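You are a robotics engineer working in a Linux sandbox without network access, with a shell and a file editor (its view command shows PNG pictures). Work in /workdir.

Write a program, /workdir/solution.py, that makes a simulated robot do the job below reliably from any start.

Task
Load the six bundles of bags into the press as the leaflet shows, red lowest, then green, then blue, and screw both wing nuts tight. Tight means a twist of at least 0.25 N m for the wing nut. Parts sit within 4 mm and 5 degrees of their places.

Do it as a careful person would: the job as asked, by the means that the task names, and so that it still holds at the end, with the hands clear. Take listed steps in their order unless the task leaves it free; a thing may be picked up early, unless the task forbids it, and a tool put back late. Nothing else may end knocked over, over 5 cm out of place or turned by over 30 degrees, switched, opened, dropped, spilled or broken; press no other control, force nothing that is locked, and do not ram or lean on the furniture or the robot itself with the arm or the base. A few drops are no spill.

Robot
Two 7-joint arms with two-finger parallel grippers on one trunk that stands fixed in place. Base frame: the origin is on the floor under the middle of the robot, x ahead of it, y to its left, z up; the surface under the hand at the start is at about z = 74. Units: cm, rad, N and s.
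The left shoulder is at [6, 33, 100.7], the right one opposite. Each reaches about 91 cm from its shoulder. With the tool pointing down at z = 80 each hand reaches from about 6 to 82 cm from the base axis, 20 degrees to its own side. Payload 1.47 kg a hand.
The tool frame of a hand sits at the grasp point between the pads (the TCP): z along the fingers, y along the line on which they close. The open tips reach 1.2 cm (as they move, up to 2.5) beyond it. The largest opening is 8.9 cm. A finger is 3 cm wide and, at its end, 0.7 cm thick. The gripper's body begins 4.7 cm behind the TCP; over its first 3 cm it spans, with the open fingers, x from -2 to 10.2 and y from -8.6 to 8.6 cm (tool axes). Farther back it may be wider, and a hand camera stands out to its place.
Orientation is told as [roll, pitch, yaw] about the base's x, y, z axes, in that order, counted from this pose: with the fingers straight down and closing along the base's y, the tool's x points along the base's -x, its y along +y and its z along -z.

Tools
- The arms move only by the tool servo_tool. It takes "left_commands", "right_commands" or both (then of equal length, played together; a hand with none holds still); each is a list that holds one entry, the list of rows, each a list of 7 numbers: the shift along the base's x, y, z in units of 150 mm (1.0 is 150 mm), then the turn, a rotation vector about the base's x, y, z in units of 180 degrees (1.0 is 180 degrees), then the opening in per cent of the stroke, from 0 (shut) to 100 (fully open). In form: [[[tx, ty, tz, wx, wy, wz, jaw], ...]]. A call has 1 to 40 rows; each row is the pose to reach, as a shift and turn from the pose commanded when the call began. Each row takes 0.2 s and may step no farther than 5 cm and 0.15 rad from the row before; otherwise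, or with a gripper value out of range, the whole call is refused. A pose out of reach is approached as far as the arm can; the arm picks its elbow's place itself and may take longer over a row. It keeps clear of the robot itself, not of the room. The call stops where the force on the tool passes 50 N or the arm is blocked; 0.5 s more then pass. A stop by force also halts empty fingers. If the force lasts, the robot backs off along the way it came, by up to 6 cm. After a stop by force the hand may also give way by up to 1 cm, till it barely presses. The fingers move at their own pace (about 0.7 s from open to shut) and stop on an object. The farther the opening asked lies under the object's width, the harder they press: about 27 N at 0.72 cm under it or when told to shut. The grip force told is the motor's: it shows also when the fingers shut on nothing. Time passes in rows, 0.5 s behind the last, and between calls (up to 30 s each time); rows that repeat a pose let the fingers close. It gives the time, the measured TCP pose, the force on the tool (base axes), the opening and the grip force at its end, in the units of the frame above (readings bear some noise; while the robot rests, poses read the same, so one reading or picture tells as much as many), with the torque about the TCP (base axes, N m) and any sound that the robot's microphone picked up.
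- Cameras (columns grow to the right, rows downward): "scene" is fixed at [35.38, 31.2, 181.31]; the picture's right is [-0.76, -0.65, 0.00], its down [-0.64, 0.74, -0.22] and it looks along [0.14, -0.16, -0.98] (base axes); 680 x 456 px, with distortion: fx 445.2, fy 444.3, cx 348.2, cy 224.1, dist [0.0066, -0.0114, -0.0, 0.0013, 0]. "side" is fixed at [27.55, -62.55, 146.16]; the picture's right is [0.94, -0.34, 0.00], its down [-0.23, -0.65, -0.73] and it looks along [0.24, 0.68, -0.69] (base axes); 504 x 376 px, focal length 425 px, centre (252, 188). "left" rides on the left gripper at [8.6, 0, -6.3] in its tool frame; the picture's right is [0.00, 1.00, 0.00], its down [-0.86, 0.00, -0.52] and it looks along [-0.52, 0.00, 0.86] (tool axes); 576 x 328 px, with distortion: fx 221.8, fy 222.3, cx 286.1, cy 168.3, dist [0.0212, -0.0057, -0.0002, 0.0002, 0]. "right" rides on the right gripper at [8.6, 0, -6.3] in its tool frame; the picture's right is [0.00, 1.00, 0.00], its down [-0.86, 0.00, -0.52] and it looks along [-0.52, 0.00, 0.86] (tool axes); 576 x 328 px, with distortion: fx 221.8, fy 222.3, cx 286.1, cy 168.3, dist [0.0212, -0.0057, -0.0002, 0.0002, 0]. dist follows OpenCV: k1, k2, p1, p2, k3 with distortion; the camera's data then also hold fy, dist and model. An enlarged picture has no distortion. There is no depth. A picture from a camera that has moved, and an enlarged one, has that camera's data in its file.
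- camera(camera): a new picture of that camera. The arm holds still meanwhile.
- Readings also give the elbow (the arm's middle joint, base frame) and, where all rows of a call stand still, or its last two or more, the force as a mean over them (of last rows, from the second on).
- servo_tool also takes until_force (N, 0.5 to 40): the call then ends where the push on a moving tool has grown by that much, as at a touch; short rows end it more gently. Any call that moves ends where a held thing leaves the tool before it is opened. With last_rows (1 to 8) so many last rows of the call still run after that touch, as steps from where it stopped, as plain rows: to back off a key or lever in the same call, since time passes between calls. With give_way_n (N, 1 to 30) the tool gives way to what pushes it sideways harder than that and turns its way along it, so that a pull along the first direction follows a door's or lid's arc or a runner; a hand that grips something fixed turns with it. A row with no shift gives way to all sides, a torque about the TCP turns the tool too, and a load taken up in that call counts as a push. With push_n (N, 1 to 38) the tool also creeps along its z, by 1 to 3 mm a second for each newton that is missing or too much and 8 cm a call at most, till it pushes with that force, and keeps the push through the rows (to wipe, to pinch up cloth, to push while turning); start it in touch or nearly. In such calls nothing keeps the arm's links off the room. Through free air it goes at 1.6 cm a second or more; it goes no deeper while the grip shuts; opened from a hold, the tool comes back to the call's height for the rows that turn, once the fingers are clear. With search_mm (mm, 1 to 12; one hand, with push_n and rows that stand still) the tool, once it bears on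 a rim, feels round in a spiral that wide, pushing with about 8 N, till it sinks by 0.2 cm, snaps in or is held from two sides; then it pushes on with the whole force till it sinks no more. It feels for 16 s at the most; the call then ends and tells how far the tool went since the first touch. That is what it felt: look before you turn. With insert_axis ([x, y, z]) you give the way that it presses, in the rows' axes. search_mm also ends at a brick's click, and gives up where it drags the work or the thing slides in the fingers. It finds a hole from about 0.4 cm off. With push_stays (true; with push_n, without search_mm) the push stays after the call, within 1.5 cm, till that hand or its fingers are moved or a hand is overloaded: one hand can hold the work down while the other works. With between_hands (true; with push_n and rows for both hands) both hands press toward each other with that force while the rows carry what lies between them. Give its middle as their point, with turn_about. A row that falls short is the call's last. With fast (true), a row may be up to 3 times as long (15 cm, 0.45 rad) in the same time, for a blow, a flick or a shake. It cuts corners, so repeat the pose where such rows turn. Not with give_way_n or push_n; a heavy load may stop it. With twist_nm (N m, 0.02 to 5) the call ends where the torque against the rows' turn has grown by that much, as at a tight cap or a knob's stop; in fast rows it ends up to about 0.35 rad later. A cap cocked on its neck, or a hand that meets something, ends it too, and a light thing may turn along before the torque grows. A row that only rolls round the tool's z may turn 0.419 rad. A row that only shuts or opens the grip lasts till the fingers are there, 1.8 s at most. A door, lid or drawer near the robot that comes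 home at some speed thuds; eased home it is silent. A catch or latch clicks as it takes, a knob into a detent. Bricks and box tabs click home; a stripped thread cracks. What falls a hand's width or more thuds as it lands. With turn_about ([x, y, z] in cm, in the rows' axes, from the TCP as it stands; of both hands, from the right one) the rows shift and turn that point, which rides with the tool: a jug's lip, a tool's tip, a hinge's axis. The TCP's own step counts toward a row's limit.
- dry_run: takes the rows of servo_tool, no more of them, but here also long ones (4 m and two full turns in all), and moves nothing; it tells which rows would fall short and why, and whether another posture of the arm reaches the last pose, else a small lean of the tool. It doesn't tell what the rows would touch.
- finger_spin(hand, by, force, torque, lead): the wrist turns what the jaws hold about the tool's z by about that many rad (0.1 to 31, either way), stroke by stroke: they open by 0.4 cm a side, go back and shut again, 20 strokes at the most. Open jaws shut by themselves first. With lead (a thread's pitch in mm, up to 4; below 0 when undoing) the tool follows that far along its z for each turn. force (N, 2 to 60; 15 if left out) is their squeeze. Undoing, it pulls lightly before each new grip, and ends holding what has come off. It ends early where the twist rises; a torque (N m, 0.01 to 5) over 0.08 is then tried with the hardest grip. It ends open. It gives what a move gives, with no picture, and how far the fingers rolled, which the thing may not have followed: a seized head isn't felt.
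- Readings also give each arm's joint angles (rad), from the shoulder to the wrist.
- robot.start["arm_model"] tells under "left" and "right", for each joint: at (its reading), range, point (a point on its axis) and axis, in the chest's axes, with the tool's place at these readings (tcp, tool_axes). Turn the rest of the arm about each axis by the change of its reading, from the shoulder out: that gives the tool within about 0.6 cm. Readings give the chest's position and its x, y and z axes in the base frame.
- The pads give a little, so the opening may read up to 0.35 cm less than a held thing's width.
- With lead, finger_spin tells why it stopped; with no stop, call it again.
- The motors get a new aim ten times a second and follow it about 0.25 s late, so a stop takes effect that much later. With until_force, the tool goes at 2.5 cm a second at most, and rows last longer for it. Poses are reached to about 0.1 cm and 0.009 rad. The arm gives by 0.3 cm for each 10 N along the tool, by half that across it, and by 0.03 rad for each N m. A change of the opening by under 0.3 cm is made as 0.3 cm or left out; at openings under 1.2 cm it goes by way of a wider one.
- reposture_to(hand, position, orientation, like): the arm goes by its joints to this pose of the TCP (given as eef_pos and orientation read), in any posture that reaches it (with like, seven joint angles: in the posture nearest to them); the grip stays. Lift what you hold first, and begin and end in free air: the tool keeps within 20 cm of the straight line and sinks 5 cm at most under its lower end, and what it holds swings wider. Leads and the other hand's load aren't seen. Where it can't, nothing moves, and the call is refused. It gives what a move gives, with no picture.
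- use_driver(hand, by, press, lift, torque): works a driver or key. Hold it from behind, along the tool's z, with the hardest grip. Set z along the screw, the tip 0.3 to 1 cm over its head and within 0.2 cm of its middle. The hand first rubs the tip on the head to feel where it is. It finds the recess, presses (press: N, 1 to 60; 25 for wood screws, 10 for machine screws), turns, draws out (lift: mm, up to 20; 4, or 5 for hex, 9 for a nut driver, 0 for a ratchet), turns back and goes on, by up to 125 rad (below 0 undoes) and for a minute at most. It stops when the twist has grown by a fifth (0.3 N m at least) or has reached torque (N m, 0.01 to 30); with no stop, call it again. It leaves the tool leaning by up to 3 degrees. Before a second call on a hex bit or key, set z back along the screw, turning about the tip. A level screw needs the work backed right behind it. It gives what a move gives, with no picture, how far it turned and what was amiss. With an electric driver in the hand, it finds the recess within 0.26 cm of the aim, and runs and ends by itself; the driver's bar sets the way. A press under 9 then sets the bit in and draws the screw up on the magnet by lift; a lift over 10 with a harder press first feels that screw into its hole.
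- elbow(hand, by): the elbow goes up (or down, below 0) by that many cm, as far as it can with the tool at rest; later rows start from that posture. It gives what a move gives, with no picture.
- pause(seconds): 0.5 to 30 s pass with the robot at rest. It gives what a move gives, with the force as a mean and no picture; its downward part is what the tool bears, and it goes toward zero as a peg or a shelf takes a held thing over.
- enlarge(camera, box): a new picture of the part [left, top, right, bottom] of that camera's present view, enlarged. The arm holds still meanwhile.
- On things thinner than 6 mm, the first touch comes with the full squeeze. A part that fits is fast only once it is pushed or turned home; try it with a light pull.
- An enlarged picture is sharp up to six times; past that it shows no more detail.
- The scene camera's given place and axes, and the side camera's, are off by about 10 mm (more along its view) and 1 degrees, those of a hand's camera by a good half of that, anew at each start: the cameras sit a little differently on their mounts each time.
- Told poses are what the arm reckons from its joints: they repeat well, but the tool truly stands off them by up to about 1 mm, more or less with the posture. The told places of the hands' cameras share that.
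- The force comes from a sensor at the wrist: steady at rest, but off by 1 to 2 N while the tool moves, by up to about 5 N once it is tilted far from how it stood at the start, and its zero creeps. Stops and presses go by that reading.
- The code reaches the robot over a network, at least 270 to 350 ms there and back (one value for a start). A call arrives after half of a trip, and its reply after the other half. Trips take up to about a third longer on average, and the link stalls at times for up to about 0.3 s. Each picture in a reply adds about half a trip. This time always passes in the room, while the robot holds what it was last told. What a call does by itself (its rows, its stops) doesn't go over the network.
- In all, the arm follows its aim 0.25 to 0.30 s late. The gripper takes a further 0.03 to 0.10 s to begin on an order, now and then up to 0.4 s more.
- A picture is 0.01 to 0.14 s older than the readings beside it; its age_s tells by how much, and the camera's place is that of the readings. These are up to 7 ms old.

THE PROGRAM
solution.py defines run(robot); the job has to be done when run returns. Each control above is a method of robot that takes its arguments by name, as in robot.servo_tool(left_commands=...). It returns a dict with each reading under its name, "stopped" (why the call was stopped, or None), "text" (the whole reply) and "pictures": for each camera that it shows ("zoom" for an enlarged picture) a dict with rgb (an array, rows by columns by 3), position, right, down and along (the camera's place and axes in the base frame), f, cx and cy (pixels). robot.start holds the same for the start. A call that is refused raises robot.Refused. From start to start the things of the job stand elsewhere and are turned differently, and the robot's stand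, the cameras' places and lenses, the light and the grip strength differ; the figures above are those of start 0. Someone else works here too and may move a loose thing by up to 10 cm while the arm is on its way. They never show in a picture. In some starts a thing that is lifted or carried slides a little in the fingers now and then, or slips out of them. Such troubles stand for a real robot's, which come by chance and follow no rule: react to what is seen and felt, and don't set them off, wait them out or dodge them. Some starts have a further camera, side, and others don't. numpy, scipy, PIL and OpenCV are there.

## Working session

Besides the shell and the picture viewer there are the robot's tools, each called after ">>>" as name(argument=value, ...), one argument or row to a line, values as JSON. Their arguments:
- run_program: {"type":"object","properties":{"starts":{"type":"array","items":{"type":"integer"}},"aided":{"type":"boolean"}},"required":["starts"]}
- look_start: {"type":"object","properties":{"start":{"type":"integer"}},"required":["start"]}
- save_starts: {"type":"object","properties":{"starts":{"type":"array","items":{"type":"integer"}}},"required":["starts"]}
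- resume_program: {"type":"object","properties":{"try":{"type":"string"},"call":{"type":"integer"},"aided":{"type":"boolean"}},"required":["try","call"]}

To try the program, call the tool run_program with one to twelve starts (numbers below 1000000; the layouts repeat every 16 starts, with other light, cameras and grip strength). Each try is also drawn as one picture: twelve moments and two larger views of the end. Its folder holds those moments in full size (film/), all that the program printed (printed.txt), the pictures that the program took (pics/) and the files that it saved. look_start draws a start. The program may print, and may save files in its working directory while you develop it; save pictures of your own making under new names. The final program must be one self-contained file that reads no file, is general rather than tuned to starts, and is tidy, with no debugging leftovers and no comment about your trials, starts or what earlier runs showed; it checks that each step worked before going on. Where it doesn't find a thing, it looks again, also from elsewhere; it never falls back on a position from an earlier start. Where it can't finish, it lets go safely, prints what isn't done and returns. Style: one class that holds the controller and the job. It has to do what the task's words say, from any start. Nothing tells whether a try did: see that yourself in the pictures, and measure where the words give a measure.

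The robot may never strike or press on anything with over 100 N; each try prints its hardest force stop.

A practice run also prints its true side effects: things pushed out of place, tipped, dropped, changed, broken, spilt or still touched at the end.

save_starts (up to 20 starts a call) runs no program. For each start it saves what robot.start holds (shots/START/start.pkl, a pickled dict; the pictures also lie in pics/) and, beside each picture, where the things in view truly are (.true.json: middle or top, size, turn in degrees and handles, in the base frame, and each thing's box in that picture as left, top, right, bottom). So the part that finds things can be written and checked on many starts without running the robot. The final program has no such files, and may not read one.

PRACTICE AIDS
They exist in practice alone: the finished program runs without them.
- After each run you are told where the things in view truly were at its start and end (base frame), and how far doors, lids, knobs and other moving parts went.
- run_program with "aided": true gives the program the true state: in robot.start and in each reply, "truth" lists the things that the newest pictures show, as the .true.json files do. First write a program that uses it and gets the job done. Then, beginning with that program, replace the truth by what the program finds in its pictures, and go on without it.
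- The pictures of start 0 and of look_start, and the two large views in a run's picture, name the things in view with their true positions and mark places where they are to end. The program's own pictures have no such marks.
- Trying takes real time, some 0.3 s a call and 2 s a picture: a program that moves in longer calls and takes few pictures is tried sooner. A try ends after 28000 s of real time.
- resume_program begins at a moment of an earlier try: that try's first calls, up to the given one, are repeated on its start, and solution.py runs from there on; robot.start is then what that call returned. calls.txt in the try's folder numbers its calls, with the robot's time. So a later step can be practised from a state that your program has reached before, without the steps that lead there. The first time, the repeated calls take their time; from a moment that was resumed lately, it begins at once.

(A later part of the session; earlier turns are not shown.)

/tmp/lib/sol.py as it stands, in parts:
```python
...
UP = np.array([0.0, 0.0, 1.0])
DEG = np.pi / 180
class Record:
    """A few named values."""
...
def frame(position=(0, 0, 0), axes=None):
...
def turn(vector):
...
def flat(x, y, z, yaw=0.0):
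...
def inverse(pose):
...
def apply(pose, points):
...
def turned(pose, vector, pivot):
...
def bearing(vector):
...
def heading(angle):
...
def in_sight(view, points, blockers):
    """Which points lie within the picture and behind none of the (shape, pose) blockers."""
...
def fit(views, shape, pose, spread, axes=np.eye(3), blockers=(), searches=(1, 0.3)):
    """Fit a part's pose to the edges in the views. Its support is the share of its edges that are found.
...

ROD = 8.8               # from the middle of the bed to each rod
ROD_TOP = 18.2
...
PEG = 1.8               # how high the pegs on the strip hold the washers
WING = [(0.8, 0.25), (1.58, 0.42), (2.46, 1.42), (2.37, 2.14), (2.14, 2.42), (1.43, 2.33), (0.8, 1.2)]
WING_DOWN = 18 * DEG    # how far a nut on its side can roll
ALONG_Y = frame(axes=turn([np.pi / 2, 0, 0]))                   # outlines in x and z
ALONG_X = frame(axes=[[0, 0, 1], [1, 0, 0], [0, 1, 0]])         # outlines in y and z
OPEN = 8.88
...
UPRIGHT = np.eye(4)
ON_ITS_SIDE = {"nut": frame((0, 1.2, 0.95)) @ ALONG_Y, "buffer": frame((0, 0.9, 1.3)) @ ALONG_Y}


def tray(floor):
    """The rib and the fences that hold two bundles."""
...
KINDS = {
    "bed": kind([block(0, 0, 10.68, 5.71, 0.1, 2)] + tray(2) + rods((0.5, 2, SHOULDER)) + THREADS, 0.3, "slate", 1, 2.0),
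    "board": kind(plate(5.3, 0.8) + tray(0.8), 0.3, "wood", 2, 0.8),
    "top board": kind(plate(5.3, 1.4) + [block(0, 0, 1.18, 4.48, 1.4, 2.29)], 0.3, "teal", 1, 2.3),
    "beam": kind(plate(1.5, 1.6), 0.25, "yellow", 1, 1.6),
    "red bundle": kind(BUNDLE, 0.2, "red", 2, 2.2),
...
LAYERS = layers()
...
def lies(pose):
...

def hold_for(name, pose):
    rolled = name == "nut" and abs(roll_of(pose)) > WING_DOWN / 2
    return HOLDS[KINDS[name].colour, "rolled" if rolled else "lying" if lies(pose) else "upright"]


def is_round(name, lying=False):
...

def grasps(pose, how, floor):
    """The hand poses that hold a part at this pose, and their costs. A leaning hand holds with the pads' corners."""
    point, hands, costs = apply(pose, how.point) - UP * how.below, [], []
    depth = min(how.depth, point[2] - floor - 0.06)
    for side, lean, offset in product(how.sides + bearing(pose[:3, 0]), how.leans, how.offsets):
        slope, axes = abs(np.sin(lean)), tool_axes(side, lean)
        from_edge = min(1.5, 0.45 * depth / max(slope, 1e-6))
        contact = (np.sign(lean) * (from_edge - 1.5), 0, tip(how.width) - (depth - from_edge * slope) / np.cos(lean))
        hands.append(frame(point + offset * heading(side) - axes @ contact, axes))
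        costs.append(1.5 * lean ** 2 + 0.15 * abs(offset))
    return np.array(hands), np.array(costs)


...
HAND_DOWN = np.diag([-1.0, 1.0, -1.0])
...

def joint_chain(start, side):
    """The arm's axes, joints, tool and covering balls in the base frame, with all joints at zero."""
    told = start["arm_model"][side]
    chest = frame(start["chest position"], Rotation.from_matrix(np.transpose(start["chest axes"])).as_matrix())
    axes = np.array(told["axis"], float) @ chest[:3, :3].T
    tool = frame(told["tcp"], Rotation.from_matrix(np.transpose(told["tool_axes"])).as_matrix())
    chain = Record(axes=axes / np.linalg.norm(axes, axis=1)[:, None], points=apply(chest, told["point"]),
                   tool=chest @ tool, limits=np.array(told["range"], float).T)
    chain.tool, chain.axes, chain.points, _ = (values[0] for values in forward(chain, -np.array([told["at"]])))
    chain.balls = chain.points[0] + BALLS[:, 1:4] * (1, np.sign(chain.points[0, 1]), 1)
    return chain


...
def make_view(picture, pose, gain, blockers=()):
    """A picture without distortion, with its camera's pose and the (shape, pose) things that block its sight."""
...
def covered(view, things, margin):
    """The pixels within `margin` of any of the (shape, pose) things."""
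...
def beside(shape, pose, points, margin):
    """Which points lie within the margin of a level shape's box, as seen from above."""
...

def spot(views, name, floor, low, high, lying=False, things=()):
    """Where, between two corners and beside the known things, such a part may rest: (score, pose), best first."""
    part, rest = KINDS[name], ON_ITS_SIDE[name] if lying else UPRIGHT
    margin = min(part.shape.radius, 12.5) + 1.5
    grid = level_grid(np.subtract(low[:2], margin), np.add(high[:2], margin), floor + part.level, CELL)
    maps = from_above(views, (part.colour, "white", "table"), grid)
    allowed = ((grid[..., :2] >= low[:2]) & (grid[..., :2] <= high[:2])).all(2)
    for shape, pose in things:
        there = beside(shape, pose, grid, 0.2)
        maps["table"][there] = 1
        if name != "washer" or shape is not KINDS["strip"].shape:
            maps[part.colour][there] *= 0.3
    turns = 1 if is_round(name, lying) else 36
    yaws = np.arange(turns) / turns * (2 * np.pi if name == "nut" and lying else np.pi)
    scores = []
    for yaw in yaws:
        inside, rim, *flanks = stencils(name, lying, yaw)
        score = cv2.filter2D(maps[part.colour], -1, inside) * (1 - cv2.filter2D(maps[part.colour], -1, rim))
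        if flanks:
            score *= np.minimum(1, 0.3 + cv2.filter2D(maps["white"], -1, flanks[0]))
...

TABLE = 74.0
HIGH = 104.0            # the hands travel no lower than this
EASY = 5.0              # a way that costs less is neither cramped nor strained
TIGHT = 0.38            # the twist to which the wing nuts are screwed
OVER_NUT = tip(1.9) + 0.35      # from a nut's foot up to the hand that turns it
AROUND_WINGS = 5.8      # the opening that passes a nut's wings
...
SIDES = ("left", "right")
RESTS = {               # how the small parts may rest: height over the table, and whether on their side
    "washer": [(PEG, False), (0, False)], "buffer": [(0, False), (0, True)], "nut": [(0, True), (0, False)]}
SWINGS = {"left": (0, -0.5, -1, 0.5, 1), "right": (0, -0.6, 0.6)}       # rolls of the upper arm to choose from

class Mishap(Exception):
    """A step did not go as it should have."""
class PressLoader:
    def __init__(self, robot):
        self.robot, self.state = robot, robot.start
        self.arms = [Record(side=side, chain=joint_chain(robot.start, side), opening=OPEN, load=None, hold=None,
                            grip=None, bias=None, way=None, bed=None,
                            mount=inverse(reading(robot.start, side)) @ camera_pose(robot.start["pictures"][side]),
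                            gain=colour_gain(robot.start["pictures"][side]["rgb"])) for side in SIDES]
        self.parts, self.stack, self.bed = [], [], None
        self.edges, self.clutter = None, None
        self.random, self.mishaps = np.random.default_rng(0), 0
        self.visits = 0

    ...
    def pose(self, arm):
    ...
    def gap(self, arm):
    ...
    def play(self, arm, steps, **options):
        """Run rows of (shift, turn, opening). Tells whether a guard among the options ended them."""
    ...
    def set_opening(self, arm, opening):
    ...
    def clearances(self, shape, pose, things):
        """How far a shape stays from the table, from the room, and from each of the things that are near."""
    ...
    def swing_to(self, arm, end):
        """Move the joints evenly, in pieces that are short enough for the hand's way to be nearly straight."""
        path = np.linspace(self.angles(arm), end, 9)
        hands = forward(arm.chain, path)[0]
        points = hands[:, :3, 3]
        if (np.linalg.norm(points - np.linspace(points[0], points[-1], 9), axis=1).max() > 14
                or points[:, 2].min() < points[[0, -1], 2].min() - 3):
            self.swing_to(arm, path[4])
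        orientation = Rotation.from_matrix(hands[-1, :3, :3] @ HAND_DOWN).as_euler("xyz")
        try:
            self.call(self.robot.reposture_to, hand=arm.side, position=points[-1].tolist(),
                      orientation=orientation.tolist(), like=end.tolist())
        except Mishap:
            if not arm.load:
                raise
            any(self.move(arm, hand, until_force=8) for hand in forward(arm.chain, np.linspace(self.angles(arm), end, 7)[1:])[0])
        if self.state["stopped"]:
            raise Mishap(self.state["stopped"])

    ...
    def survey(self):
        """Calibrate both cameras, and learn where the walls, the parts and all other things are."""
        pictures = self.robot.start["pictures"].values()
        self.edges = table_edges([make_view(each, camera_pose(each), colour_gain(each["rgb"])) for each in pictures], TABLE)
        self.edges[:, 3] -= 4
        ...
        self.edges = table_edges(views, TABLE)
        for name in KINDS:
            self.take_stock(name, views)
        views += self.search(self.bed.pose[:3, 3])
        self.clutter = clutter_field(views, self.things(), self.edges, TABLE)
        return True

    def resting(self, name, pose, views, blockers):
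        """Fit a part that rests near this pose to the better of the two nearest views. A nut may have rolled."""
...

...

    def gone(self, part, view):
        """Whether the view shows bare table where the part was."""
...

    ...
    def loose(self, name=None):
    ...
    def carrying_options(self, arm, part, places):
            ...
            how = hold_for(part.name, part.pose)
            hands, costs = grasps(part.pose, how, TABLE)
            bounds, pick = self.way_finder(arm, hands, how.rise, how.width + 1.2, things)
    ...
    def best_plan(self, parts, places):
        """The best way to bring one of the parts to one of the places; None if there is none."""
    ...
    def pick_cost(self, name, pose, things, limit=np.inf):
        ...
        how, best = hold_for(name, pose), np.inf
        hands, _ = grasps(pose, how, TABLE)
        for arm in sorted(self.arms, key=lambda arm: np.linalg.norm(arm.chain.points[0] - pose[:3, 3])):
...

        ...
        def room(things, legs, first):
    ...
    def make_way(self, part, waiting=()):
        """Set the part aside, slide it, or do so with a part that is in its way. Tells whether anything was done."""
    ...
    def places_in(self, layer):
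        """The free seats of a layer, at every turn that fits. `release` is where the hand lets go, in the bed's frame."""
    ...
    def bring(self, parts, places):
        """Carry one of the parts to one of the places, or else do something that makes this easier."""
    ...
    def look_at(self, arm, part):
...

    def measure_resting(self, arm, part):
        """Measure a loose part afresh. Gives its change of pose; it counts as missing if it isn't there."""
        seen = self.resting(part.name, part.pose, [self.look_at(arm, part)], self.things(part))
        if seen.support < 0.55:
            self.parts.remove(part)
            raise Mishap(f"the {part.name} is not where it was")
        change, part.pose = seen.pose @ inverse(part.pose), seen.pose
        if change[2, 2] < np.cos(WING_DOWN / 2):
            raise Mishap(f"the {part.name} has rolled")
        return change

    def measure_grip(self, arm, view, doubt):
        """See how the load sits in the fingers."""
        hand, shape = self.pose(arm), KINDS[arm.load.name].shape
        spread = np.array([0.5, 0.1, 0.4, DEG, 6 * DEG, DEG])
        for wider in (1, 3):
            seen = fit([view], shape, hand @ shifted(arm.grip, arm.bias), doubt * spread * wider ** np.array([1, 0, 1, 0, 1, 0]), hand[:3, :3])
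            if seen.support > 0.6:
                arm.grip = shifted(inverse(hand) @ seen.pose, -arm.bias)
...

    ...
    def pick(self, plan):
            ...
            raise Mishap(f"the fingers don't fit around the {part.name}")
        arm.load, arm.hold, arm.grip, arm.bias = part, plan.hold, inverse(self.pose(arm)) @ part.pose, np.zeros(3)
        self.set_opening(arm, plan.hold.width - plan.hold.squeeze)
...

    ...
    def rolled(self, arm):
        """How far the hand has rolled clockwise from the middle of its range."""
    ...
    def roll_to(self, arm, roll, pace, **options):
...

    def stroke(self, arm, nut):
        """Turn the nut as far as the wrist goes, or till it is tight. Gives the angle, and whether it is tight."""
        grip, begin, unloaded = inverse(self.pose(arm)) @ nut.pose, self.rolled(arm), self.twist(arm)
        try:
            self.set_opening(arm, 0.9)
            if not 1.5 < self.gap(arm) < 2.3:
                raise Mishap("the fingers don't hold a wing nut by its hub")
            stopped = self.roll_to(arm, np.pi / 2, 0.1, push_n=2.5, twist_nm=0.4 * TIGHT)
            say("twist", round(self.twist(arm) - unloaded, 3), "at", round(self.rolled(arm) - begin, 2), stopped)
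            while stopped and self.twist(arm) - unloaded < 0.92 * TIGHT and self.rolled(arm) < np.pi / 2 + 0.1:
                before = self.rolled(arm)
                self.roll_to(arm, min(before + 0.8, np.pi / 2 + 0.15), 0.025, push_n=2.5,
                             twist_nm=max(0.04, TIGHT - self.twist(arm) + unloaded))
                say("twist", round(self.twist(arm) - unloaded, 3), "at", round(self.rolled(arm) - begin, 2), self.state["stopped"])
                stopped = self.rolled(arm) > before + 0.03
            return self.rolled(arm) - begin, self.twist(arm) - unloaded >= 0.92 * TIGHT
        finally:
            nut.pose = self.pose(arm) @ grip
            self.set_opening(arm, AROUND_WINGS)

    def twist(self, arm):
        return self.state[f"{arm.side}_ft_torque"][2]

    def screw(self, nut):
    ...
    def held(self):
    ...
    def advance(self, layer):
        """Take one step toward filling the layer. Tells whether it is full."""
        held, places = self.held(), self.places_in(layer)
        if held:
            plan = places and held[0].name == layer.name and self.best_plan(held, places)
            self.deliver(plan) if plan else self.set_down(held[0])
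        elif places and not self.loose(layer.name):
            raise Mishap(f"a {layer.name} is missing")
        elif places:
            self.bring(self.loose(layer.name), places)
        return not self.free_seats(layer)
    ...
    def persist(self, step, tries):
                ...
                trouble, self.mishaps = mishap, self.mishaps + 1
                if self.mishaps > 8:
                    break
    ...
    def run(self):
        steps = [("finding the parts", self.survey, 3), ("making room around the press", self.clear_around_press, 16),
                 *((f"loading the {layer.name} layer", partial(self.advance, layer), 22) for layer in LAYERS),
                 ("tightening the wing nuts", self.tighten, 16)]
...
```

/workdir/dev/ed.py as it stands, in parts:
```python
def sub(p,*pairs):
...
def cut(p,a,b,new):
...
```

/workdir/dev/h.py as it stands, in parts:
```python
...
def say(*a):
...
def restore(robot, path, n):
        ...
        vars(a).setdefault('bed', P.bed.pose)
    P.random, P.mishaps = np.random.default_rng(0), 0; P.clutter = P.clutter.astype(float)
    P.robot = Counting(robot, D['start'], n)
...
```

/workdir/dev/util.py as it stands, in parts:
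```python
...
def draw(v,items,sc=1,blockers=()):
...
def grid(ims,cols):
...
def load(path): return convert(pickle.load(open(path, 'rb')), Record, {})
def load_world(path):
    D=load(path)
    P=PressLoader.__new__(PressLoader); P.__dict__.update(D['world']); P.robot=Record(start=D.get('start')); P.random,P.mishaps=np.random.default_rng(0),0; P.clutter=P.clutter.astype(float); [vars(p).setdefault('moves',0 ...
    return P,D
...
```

```bash
cd /workdir; cat > dev/cs.py <<'EOF'
from util import *
from collections import defaultdict
def share(v,name,pose,blockers):
    shape=KINDS[name].shape
    mine=covered(v,[(shape,pose)],0)&v.masks['open']
    return v.masks[KINDS[name].colour][mine].mean(), v.masks['table'][mine].mean()
R=defaultdict(list)
for run in sorted(glob.glob('/workdir/runs/022_start*')):
    P,_=load_world(sorted(glob.glob(run+'/w*.pkl'))[0])
    side={}
    for l in open(run+'/log.txt'):
        a=l.split()
        if len(a)>3 and a[1] in('camera','enlarge'): side[int(a[0])]=int('right' in a[3])
    by=defaultdict(list)
    for f in glob.glob(run+'/fits/*.pkl'): by[int(f.split('/')[-1][:4])].append(f)
    for n,fs in sorted(by.items()):
        if len(fs)>3 or n>640: continue
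        ds=[load(f) for f in fs]; ds=[d for d in ds if abs(d['spread'][0]-.35)<1e-6]
        if not ds: continue
        d=max(ds,key=lambda d:d['result'].support); v=d['view']; r=d['result']
        if np.linalg.norm(v.pose[:3,3]-r.pose[:3,3])>26: continue
        w=make_view(dict(rgb=v.rgb,f=v.focal[0],fy=v.focal[1],cx=v.centre[0]+.5,cy=v.centre[1]+.5),v.pose,P.arms[side[n]].gain,v.blockers)
        c,t=share(w,d['name'],r.pose,d['blockers'])
        R[d['name'].split()[-1] if 'bundle' in d['name'] else d['name']].append((r.support,c,t,run[-2:],n))
for k,L in R.items():
    print(k,len(L),'sup pct',np.percentile([x[0] for x in L],[10,50]).round(2),'col pct',np.percentile([x[1] for x in L],[10,50]).round(2))
    print('   low sup',' '.join(f'{a:.2f}/{b:.2f}/{t:.2f}@{s}:{n}' for a,b,t,s,n in sorted(L)[:9] if a<.8))
    print('   low col',' '.join(f'{a:.2f}/{b:.2f}/{t:.2f}@{s}:{n}' for a,b,t,s,n in sorted(L,key=lambda x:x[1])[:5]))
EOF
cd dev; timeout 550 python cs.py
```

```text
bundle 142 sup pct [0.96 1.  ] col pct [0.38 0.46]
   low sup 0.15/0.02/0.97@36:40
   low col 0.15/0.02/0.97@36:40 0.91/0.03/0.06@43:70 0.97/0.11/0.02@47:236 0.96/0.12/0.01@33:137 0.97/0.28/0.01@43:197
board 58 sup pct [0.62 0.86] col pct [0.85 0.94]
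   low sup 0.56/0.91/0.01@36:277 0.56/0.91/0.00@36:296 0.57/0.92/0.01@36:245 0.58/0.92/0.01@36:286 0.58/0.92/0.01@36:268 0.58/0.91/0.01@36:306 0.63/0.80/0.00@36:317 0.64/0.97/0.01@36:242 0.67/0.97/0.01@36:283
   low col 0.78/0.47/0.01@39:224 0.85/0.63/0.02@41:109 0.89/0.78/0.02@41:183 0.63/0.80/0.00@36:317 0.86/0.80/0.01@33:110
top board 18 sup pct [0.86 0.96] col pct [0.9  0.95]
   low sup 0.79/0.92/0.00@39:291
   low col 0.99/0.84/0.01@41:359 0.99/0.89/0.01@46:232 0.95/0.90/0.00@45:274 0.79/0.92/0.00@39:291 0.96/0.92/0.00@47:311
beam 22 sup pct [0.97 1.  ] col pct [0.89 0.94]
   low sup 
   low col 0.92/0.76/0.00@45:295 1.00/0.83/0.01@47:345 1.00/0.89/0.00@39:346 1.00/0.92/0.03@41:207 1.00/0.93/0.02@41:204
buffer 62 sup pct [0.94 0.98] col pct [0.8 0.9]
   low sup 0.11/0.00/1.00@37:62 0.28/0.68/0.24@37:400 0.50/0.79/0.13@43:37
   low col 0.11/0.00/1.00@37:62 1.00/0.38/0.07@42:291 0.98/0.44/0.13@41:401 0.28/0.68/0.24@37:400 0.97/0.76/0.04@39:393
washer 36 sup pct [0.89 0.97] col pct [0.59 0.82]
   low sup 
   low col 0.97/0.44/0.00@41:450 0.93/0.50/0.01@39:418 0.97/0.55/0.00@47:418 0.98/0.58/0.01@43:429 0.89/0.59/0.00@39:440
nut 58 sup pct [0.48 0.89] col pct [0.86 0.98]
   low sup 0.11/0.00/1.00@41:228 0.44/0.78/0.21@37:580 0.44/0.80/0.16@37:589 0.45/0.87/0.16@37:570 0.46/0.75/0.18@37:609 0.47/0.85/0.17@37:622 0.48/0.88/0.09@37:631 0.56/0.90/0.08@37:603 0.78/0.98/0.01@42:415
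   low col 0.11/0.00/1.00@41:228 0.46/0.75/0.18@37:609 0.44/0.78/0.21@37:580 0.44/0.80/0.16@37:589 0.94/0.84/0.10@43:476
```

```bash
cd /workdir; cat > /tmp/e3.py <<'EOF'
from ed import *
sub('src/b_parts.py',
("ROD = 8.8 ","TABLE = 74.0\nROD = 8.8 "),
("""WING_DOWN = 18 * DEG    # how far a nut on its side can roll
""","""WING_DOWN = 18 * DEG    # how far a nut on its side can roll
NOSE_DOWN = 32 * DEG    # and how far it can nod onto both wing tips
"""),
("""ON_ITS_SIDE = {"nut": frame((0, 1.2, 0.95)) @ ALONG_Y, "buffer": frame((0, 0.9, 1.3)) @ ALONG_Y}
""","""ON_ITS_SIDE = {"nut": frame((0, 1.2, 0.95)) @ ALONG_Y, "buffer": frame((0, 0.9, 1.3)) @ ALONG_Y}
NUT_RESTS = [*(ON_ITS_SIDE["nut"] @ flat(0, 0, 0, roll) for roll in (0, -WING_DOWN, WING_DOWN)),
             frame(UP * 0.95 * np.cos(NOSE_DOWN), turn([NOSE_DOWN, 0, 0])) @ frame((0, 1.2, 0)) @ ALONG_Y]
"""),
("""def hold_for(name, pose):""",'''def floor_under(name, pose):
    """The height of what a part rests on. Under a washer on its peg there is room."""
    lowest = apply(pose, KINDS[name].shape.points)[:, 2].min()
    return TABLE if name == "washer" and abs(lowest - TABLE - PEG) < 0.2 else max(TABLE, lowest)


def likely_rests(name, pose):
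    """The poses that a part may have at this place."""
    if name != "nut" or not lies(pose):
        return [pose]
    place = flat(*apply(pose, UP * 1.2)[:2], floor_under(name, pose), bearing(pose[:3, 0]))
    return [place @ rest for rest in NUT_RESTS]


def hold_for(name, pose):'''),
("""def grasps(pose, how, floor):""","""def grasps(name, pose):"""),
("""    point, hands, costs = apply(pose, how.point) - UP * how.below, [], []
    depth = min(how.depth, point[2] - floor - 0.06)
""","""    how, hands, costs = hold_for(name, pose), [], []
    point, tilt = apply(pose, how.point) - UP * how.below, np.cross(UP, pose[:3, 2]) * (not lies(pose))
    depth = min(how.depth, point[2] - floor_under(name, pose) - 0.06)
"""),
("hands.append(frame(point + offset * heading(side) - axes @ contact, axes))","hands.append(turned(frame(point + offset * heading(side) - axes @ contact, axes), tilt, point))"))
sub('src/f_plan.py',
("hands, costs = grasps(part.pose, how, TABLE)","hands, costs = grasps(part.name, part.pose)"),
("hands, _ = grasps(pose, how, TABLE)","hands, _ = grasps(name, pose)"))
sub('src/c_arm.py',
("""def joint_chain(""",'''def roll_pitch_yaw(hand):
    """A hand's orientation as the robot tells it; this holds at a pitch of a right angle too."""
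    axes = hand[:3, :3] @ HAND_DOWN
    yaw = bearing(axes[:, 0])
    axes = turn(-UP * yaw) @ axes
    return np.array([np.arctan2(-axes[1, 2], axes[1, 1]), np.arctan2(-axes[2, 0], axes[0, 0]), yaw])


def joint_chain('''))
sub('src/d_see.py',
("def spot(views, name, floor, low, high, lying=False, things=()):","def spot(views, name, floor, low, high, lying=False, things=(), on_top=False):"),
('''"""Where, between two corners and beside the known things, such a part may rest: (score, pose), best first."""''',
 '''"""Where, between two corners and beside (or on top of) the known things, such a part may rest: (score, pose), best first."""'''),
("""        if name != "washer" or shape is not KINDS["strip"].shape:
""","""        if shape is part.shape or not (on_top or name == "washer" and shape is KINDS["strip"].shape):
"""))
sub('src/e_base.py',
("TABLE = 74.0\n",""),
("TIGHT = 0.38 ","TIGHT = 0.36 "),
('''RESTS = {               # how the small parts may rest: height over the table, and whether on their side
    "washer": [(PEG, False), (0, False)], "buffer": [(0, False), (0, True)], "nut": [(0, True), (0, False)]}
''',''),
("self.parts, self.stack, self.bed = [], [], None","self.parts, self.stack, self.bed, self.mirages = [], [], None, []"),
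("""        orientation = Rotation.from_matrix(hands[-1, :3, :3] @ HAND_DOWN).as_euler("xyz")
""",""),
("orientation=orientation.tolist()","orientation=roll_pitch_yaw(hands[-1]).tolist()"))
cut('src/e_base.py','    def resting(','    def gone(','''    def resting(self, name, pose, views, things):
        """Fit a part that rests near this pose to the better of the two nearest views; None if none shows the place.

        One that fits badly and touches something may be propped up on it.
        """
        shape = KINDS[name].shape
        points = apply(pose, shape.points[::5])
        views = [view for view in views if in_sight(view, points, [*view.blockers, *things]).mean() > 0.3]
        views.sort(key=lambda view: np.linalg.norm(view.pose[:3, 3] - points.mean(0)))
        yaw = (0.01 if is_round(name, lies(pose)) else 3 if shape.radius > 4 else 10) * DEG
        fits = [(fit([view], shape, guess, [0.35, 0.35, 0.05, 0.2 * DEG, 0.2 * DEG, yaw], blockers=things), view)
                for view, guess in product(views[:2], likely_rests(name, pose))]
        best, view = max(fits, key=lambda each: each[0].support * each[0].points ** 0.3, default=(None, None))
        if best and 0.2 < best.support < 0.8 and self.clearances(shape, best.pose, things)[1:].min() < 0.5:
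            tilt = min(12 * DEG, 0.7 / shape.radius)
            for _ in range(2):
                propped = fit([view], shape, best.pose, [0.5, 0.5, 0.5, tilt, tilt, yaw], blockers=things, searches=(1, 0.5, 0.2))
                if propped.support > best.support + 0.08 and abs(self.clearances(shape, propped.pose, things).min()) < 0.6:
                    best = propped
        return best

    def missing(self, name):
        return KINDS[name].count - sum(part.name == name for part in self.parts)

    def perches(self):
        """The tops of the known parts: their heights, each with two corners of its area."""
        corners = [apply(pose, hull) for shape, pose in self.things() for hull in shape.hulls]
        return {(round(each[:, 2].max(), 1), tuple(each.min(0).round() - 1), tuple(each.max(0).round() + 1))
                for each in corners if np.ptp(each, axis=0)[:2].max() > 8 and np.ptp(each, axis=0)[2] > 0.38}

    def take_stock(self, name, views, on_top=False):
        """Add the missing parts of this kind that the views show, on the table or on top of other parts."""
        shape, things, found = KINDS[name].shape, self.things(), []
        floors = self.perches() if on_top else [(TABLE + z, (18, -75), (100, 70)) for z in (0, PEG)[:1 + (name == "washer")]]
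        strips = [part.pose for part in self.parts if part.name == "strip" and name == "washer" and not on_top]
        for (floor, low, high), lying in product(floors, {False, name in ON_ITS_SIDE}) if self.missing(name) else ():
            for score, guess in spot(views, name, floor, low, high, lying, things, on_top):
                if score > 0.4 and all((floor > TABLE) == beside(KINDS["strip"].shape, strip, guess[:3, 3], 0) for strip in strips):
                    seen = self.resting(name, guess, views, things)
                    if seen and score * seen.support ** 2 > 0.4:
                        found.append((score * seen.support ** 2, seen.pose))
        for _, pose in sorted(found, key=lambda each: -each[0]):
            if self.missing(name) and all(np.linalg.norm(apply(pose, shape.middle) - apply(part.pose, shape.middle)) > 2.5
                                          for part in self.parts + self.mirages if part.name == name):
                self.parts.append(Record(name=name, pose=pose, seat=None, moves=0, tight=False))

''')
sub('src/e_base.py',
("""                for name in KINDS:
                    self.take_stock(name, [view])
        return views
""","""                for name in KINDS:
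                    self.take_stock(name, [view])
        for layer in LAYERS if views else ():
            self.take_stock(layer.name, views, on_top=True)
        self.mirages = [part for part in self.mirages if not self.missing(part.name)]
        return views
"""))
cut('src/g_carry.py','    def measure_resting(','    def measure_grip(','''    def measure_resting(self, arm, part):
        """Measure a loose part afresh, unless the fingers hide it. Gives its change of pose."""
        view = self.look_at(arm, part)
        seen = self.resting(part.name, part.pose, [view], self.things(part))
        if not seen:
            return np.eye(4)
        if seen.support < 0.68:
            self.parts.remove(part)
            for on_top in (False, True):
                self.take_stock(part.name, [view], on_top)
            self.mirages.append(part)
            raise Mishap(f"the {part.name} is not as it was")
        change, part.pose = seen.pose @ inverse(part.pose), seen.pose
        if change[2, 2] < np.cos(WING_DOWN / 2):
            raise Mishap(f"the {part.name} has rolled")
        return change

''')
sub('src/g_carry.py',
("""        arm.load, arm.hold, arm.grip, arm.bias = part,""","""        self.mirages = []
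        arm.load, arm.hold, arm.grip, arm.bias = part,"""))
cut('src/h_nuts.py','    def stroke(','    def twist(','''    def stroke(self, arm, nut):
        """Turn the nut as far as the wrist goes, or till it is tight. Gives the angle, and whether it is tight."""
        grip, begin, unloaded, tight = inverse(self.pose(arm)) @ nut.pose, self.rolled(arm), self.twist(arm), False
        try:
            self.set_opening(arm, 0.9)
            if not 1.5 < self.gap(arm) < 2.3:
                raise Mishap("the fingers don't hold a wing nut by its hub")
            for _ in range(4):
                if tight or self.rolled(arm) > np.pi / 2 - 0.1 or not self.roll_to(arm, np.pi / 2, 0.1, push_n=2.5, twist_nm=0.2):
                    break
                tight = any(self.nudge(arm) - unloaded > TIGHT for _ in range(10))
            return self.rolled(arm) - begin, tight
        finally:
            nut.pose = self.pose(arm) @ grip
            self.set_opening(arm, AROUND_WINGS)

    def nudge(self, arm):
        """Roll on by a hair. Gives the twist that the hand then bears at rest."""
        self.play(arm, [(np.zeros(3), -UP * 0.013, arm.opening)] * 3)
        say("twist", round(self.twist(arm), 3), "at", round(self.rolled(arm), 3))
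        return self.twist(arm)

''')
sub('src/i_job.py',
("""        held, places = self.held(), self.places_in(layer)
""","""        held, places = self.held(), self.places_in(layer)
        fallen = [part for part in self.loose()
                  if beside(KINDS["bed"].shape, self.bed.pose, apply(part.pose, KINDS[part.name].shape.points), -0.3).any()]
"""),
("""        elif places and not self.loose(layer.name):
""","""        elif fallen and not (places and fallen[0].name == layer.name):
            if not self.make_way(fallen[0]):
                raise Mishap(f"a {fallen[0].name} can't be taken off the press")
        elif places and not self.loose(layer.name):
"""),
("self.bring(self.loose(layer.name), places)","self.bring(fallen[:1] or self.loose(layer.name), places)"),
("if self.mishaps > 8:","if self.mishaps > 11:"),
("partial(self.advance, layer), 22)","partial(self.advance, layer), 26)"))
sub('dev/h.py',("    P.random, P.mishaps = np.random.default_rng(0), 0;","    vars(P).setdefault('mirages', []); P.random, P.mishaps = np.random.default_rng(0), 0;"))
sub('dev/util.py',("P.robot=Record(start=D.get('start'));","P.robot=Record(start=D.get('start')); vars(P).setdefault('mirages',[]);"))
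EOF
PYTHONPATH=dev python /tmp/e3.py && dev/build.sh dev/h.py dev/f1.py && python dev/names.py
cat > dev/cr.py <<'EOF'
from util import *
import sol; sol.say=print
def world(run,n): return load_world([f for f in sorted(glob.glob(f'/workdir/runs/{run}/w*.pkl')) if int(f[-8:-4])<=n][-1])[0]
def view(run,n,P):
    side=[int('right' in l.split()[3]) for l in open(f'/workdir/runs/{run}/log.txt') if l.startswith(f'{n} ')][0]
    v=load(sorted(glob.glob(f'/workdir/runs/{run}/fits/{n:04d}_*.pkl'))[0])['view']
    return make_view(dict(rgb=v.rgb,f=v.focal[0],fy=v.focal[1],cx=v.centre[0]+.5,cy=v.centre[1]+.5),v.pose,P.arms[side].gain,v.blockers)
if __name__=='__main__':
  ims=[]
  for run,name,calls in (('022_start37','nut',(570,580,603)),('022_start36','board',(242,245,277))):
    for n in calls:
        P=world(run,n); v=view(run,n,P); part=P.loose(name)[0]; t=time.time()
        r=P.resting(name,part.pose,[v],P.things(part)); print(run,n,round(r.support,2),apply(r.pose,KINDS[name].shape.middle),r.pose[2,:3],round(time.time()-t,1))
        ims.append(draw(v,[(KINDS[name].shape,r.pose)],1)[:,80:500])
    part.pose=r.pose; L=[l for l in LAYERS if l.name==name][-1]; t=time.time()
    pl=P.best_plan([part],P.places_in(L)); print('plan',pl and (pl.cost,pl.pick.goal[:3,2],pl.put.goal[:3,2]),time.time()-t)
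  cv2.imwrite('/tmp/a.png',grid(ims,3))
EOF
cd dev; timeout 500 python cr.py
```

```text
1950 solution.py
unknown self attrs set()
unused methods {'__init__', '__getattr__'}
undefined set()
unused {None, 'json', 'ft', 'time', 'sys', 'fill', 'between', 'p6', '_', 'restore'}
022_start37 570 0.82 [43.855  3.279 74.783] [-0.     0.848 -0.531] 0.2
022_start37 580 0.98 [43.865  3.169 74.788] [-0.     0.849 -0.528] 0.2
022_start37 603 0.97 [43.777  3.24  74.8  ] [-0.     0.849 -0.529] 0.2
plan (np.float64(1.319269663137535), array([ 0.328,  0.505, -0.799]), array([ 0.76 , -0.644, -0.088])) 1.3314058780670166
022_start36 242 0.87 [48.869 14.76  75.696] [-0.082 -0.005  0.997] 0.6
022_start36 245 0.84 [48.903 14.759 75.68 ] [-0.083 -0.003  0.997] 0.6
022_start36 277 0.85 [48.949 14.745 75.691] [-0.084 -0.003  0.997] 0.6
plan (np.float64(0.6831932648257144), array([-0.026, -0.079, -0.997]), array([-0., -0., -1.])) 0.5920009613037109
```

```bash
cd /workdir; ls; ls src dev; wc -l src/*.py; ls runs 2>/dev/null | tail -30
```

```text
dev
pics
runs
shots
solution.py
src
start0
dev:
D2.npy
D_004_start0.npy
D_005_start2.npy
a1.py
a2.py
ba1.py
ba2.py
ba3.py
base.py
build.sh
c1.py
cr.py
cs.py
d2.py
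d3.py
dev_common.py
dims.py
e1.py
e2.py
e3.py
e4.py
e5.py
ed.py
f1.py
fake.py
g1.py
g2.py
h.py
k1.py
kin0.py
lg
lib0.py
mc1.py
mont.py
n1.py
n2.py
n3.py
names.py
p1.py
p10.py
p2.py
p3.py
p4.py
p5.py
p6.py
p7.py
p8.py
p9.py
r1.py
rt.py
s1.py
s10.py
s11.py
s12.py
s2.py
s3.py
s4.py
s5.py
s6.py
s7.py
s8.py
s9.py
st1.py
t1.py
t2.py
t3.py
util.py
vf.py
vis0.py
w1.py
x.npy
x1.py

src:
a_geom.py
b_parts.py
c_arm.py
d_see.py
e_base.py
f_plan.py
g_carry.py
h_nuts.py
i_job.py
  284 src/a_geom.py
  180 src/b_parts.py
  101 src/c_arm.py
  188 src/d_see.py
  457 src/e_base.py
  194 src/f_plan.py
  240 src/g_carry.py
  102 src/h_nuts.py
  105 src/i_job.py
 1851 total
017_start5
017_start9
018_start1
018_start2
018_start4
018_start9
019_start1
020_start32
020_start34
020_start35
020_start36
020_start37
020_start38
020_start39
020_start40
020_start41
020_start42
020_start44
020_start47
021_start1
022_start33
022_start36
022_start37
022_start39
022_start41
022_start42
022_start43
022_start45
022_start46
022_start47
```

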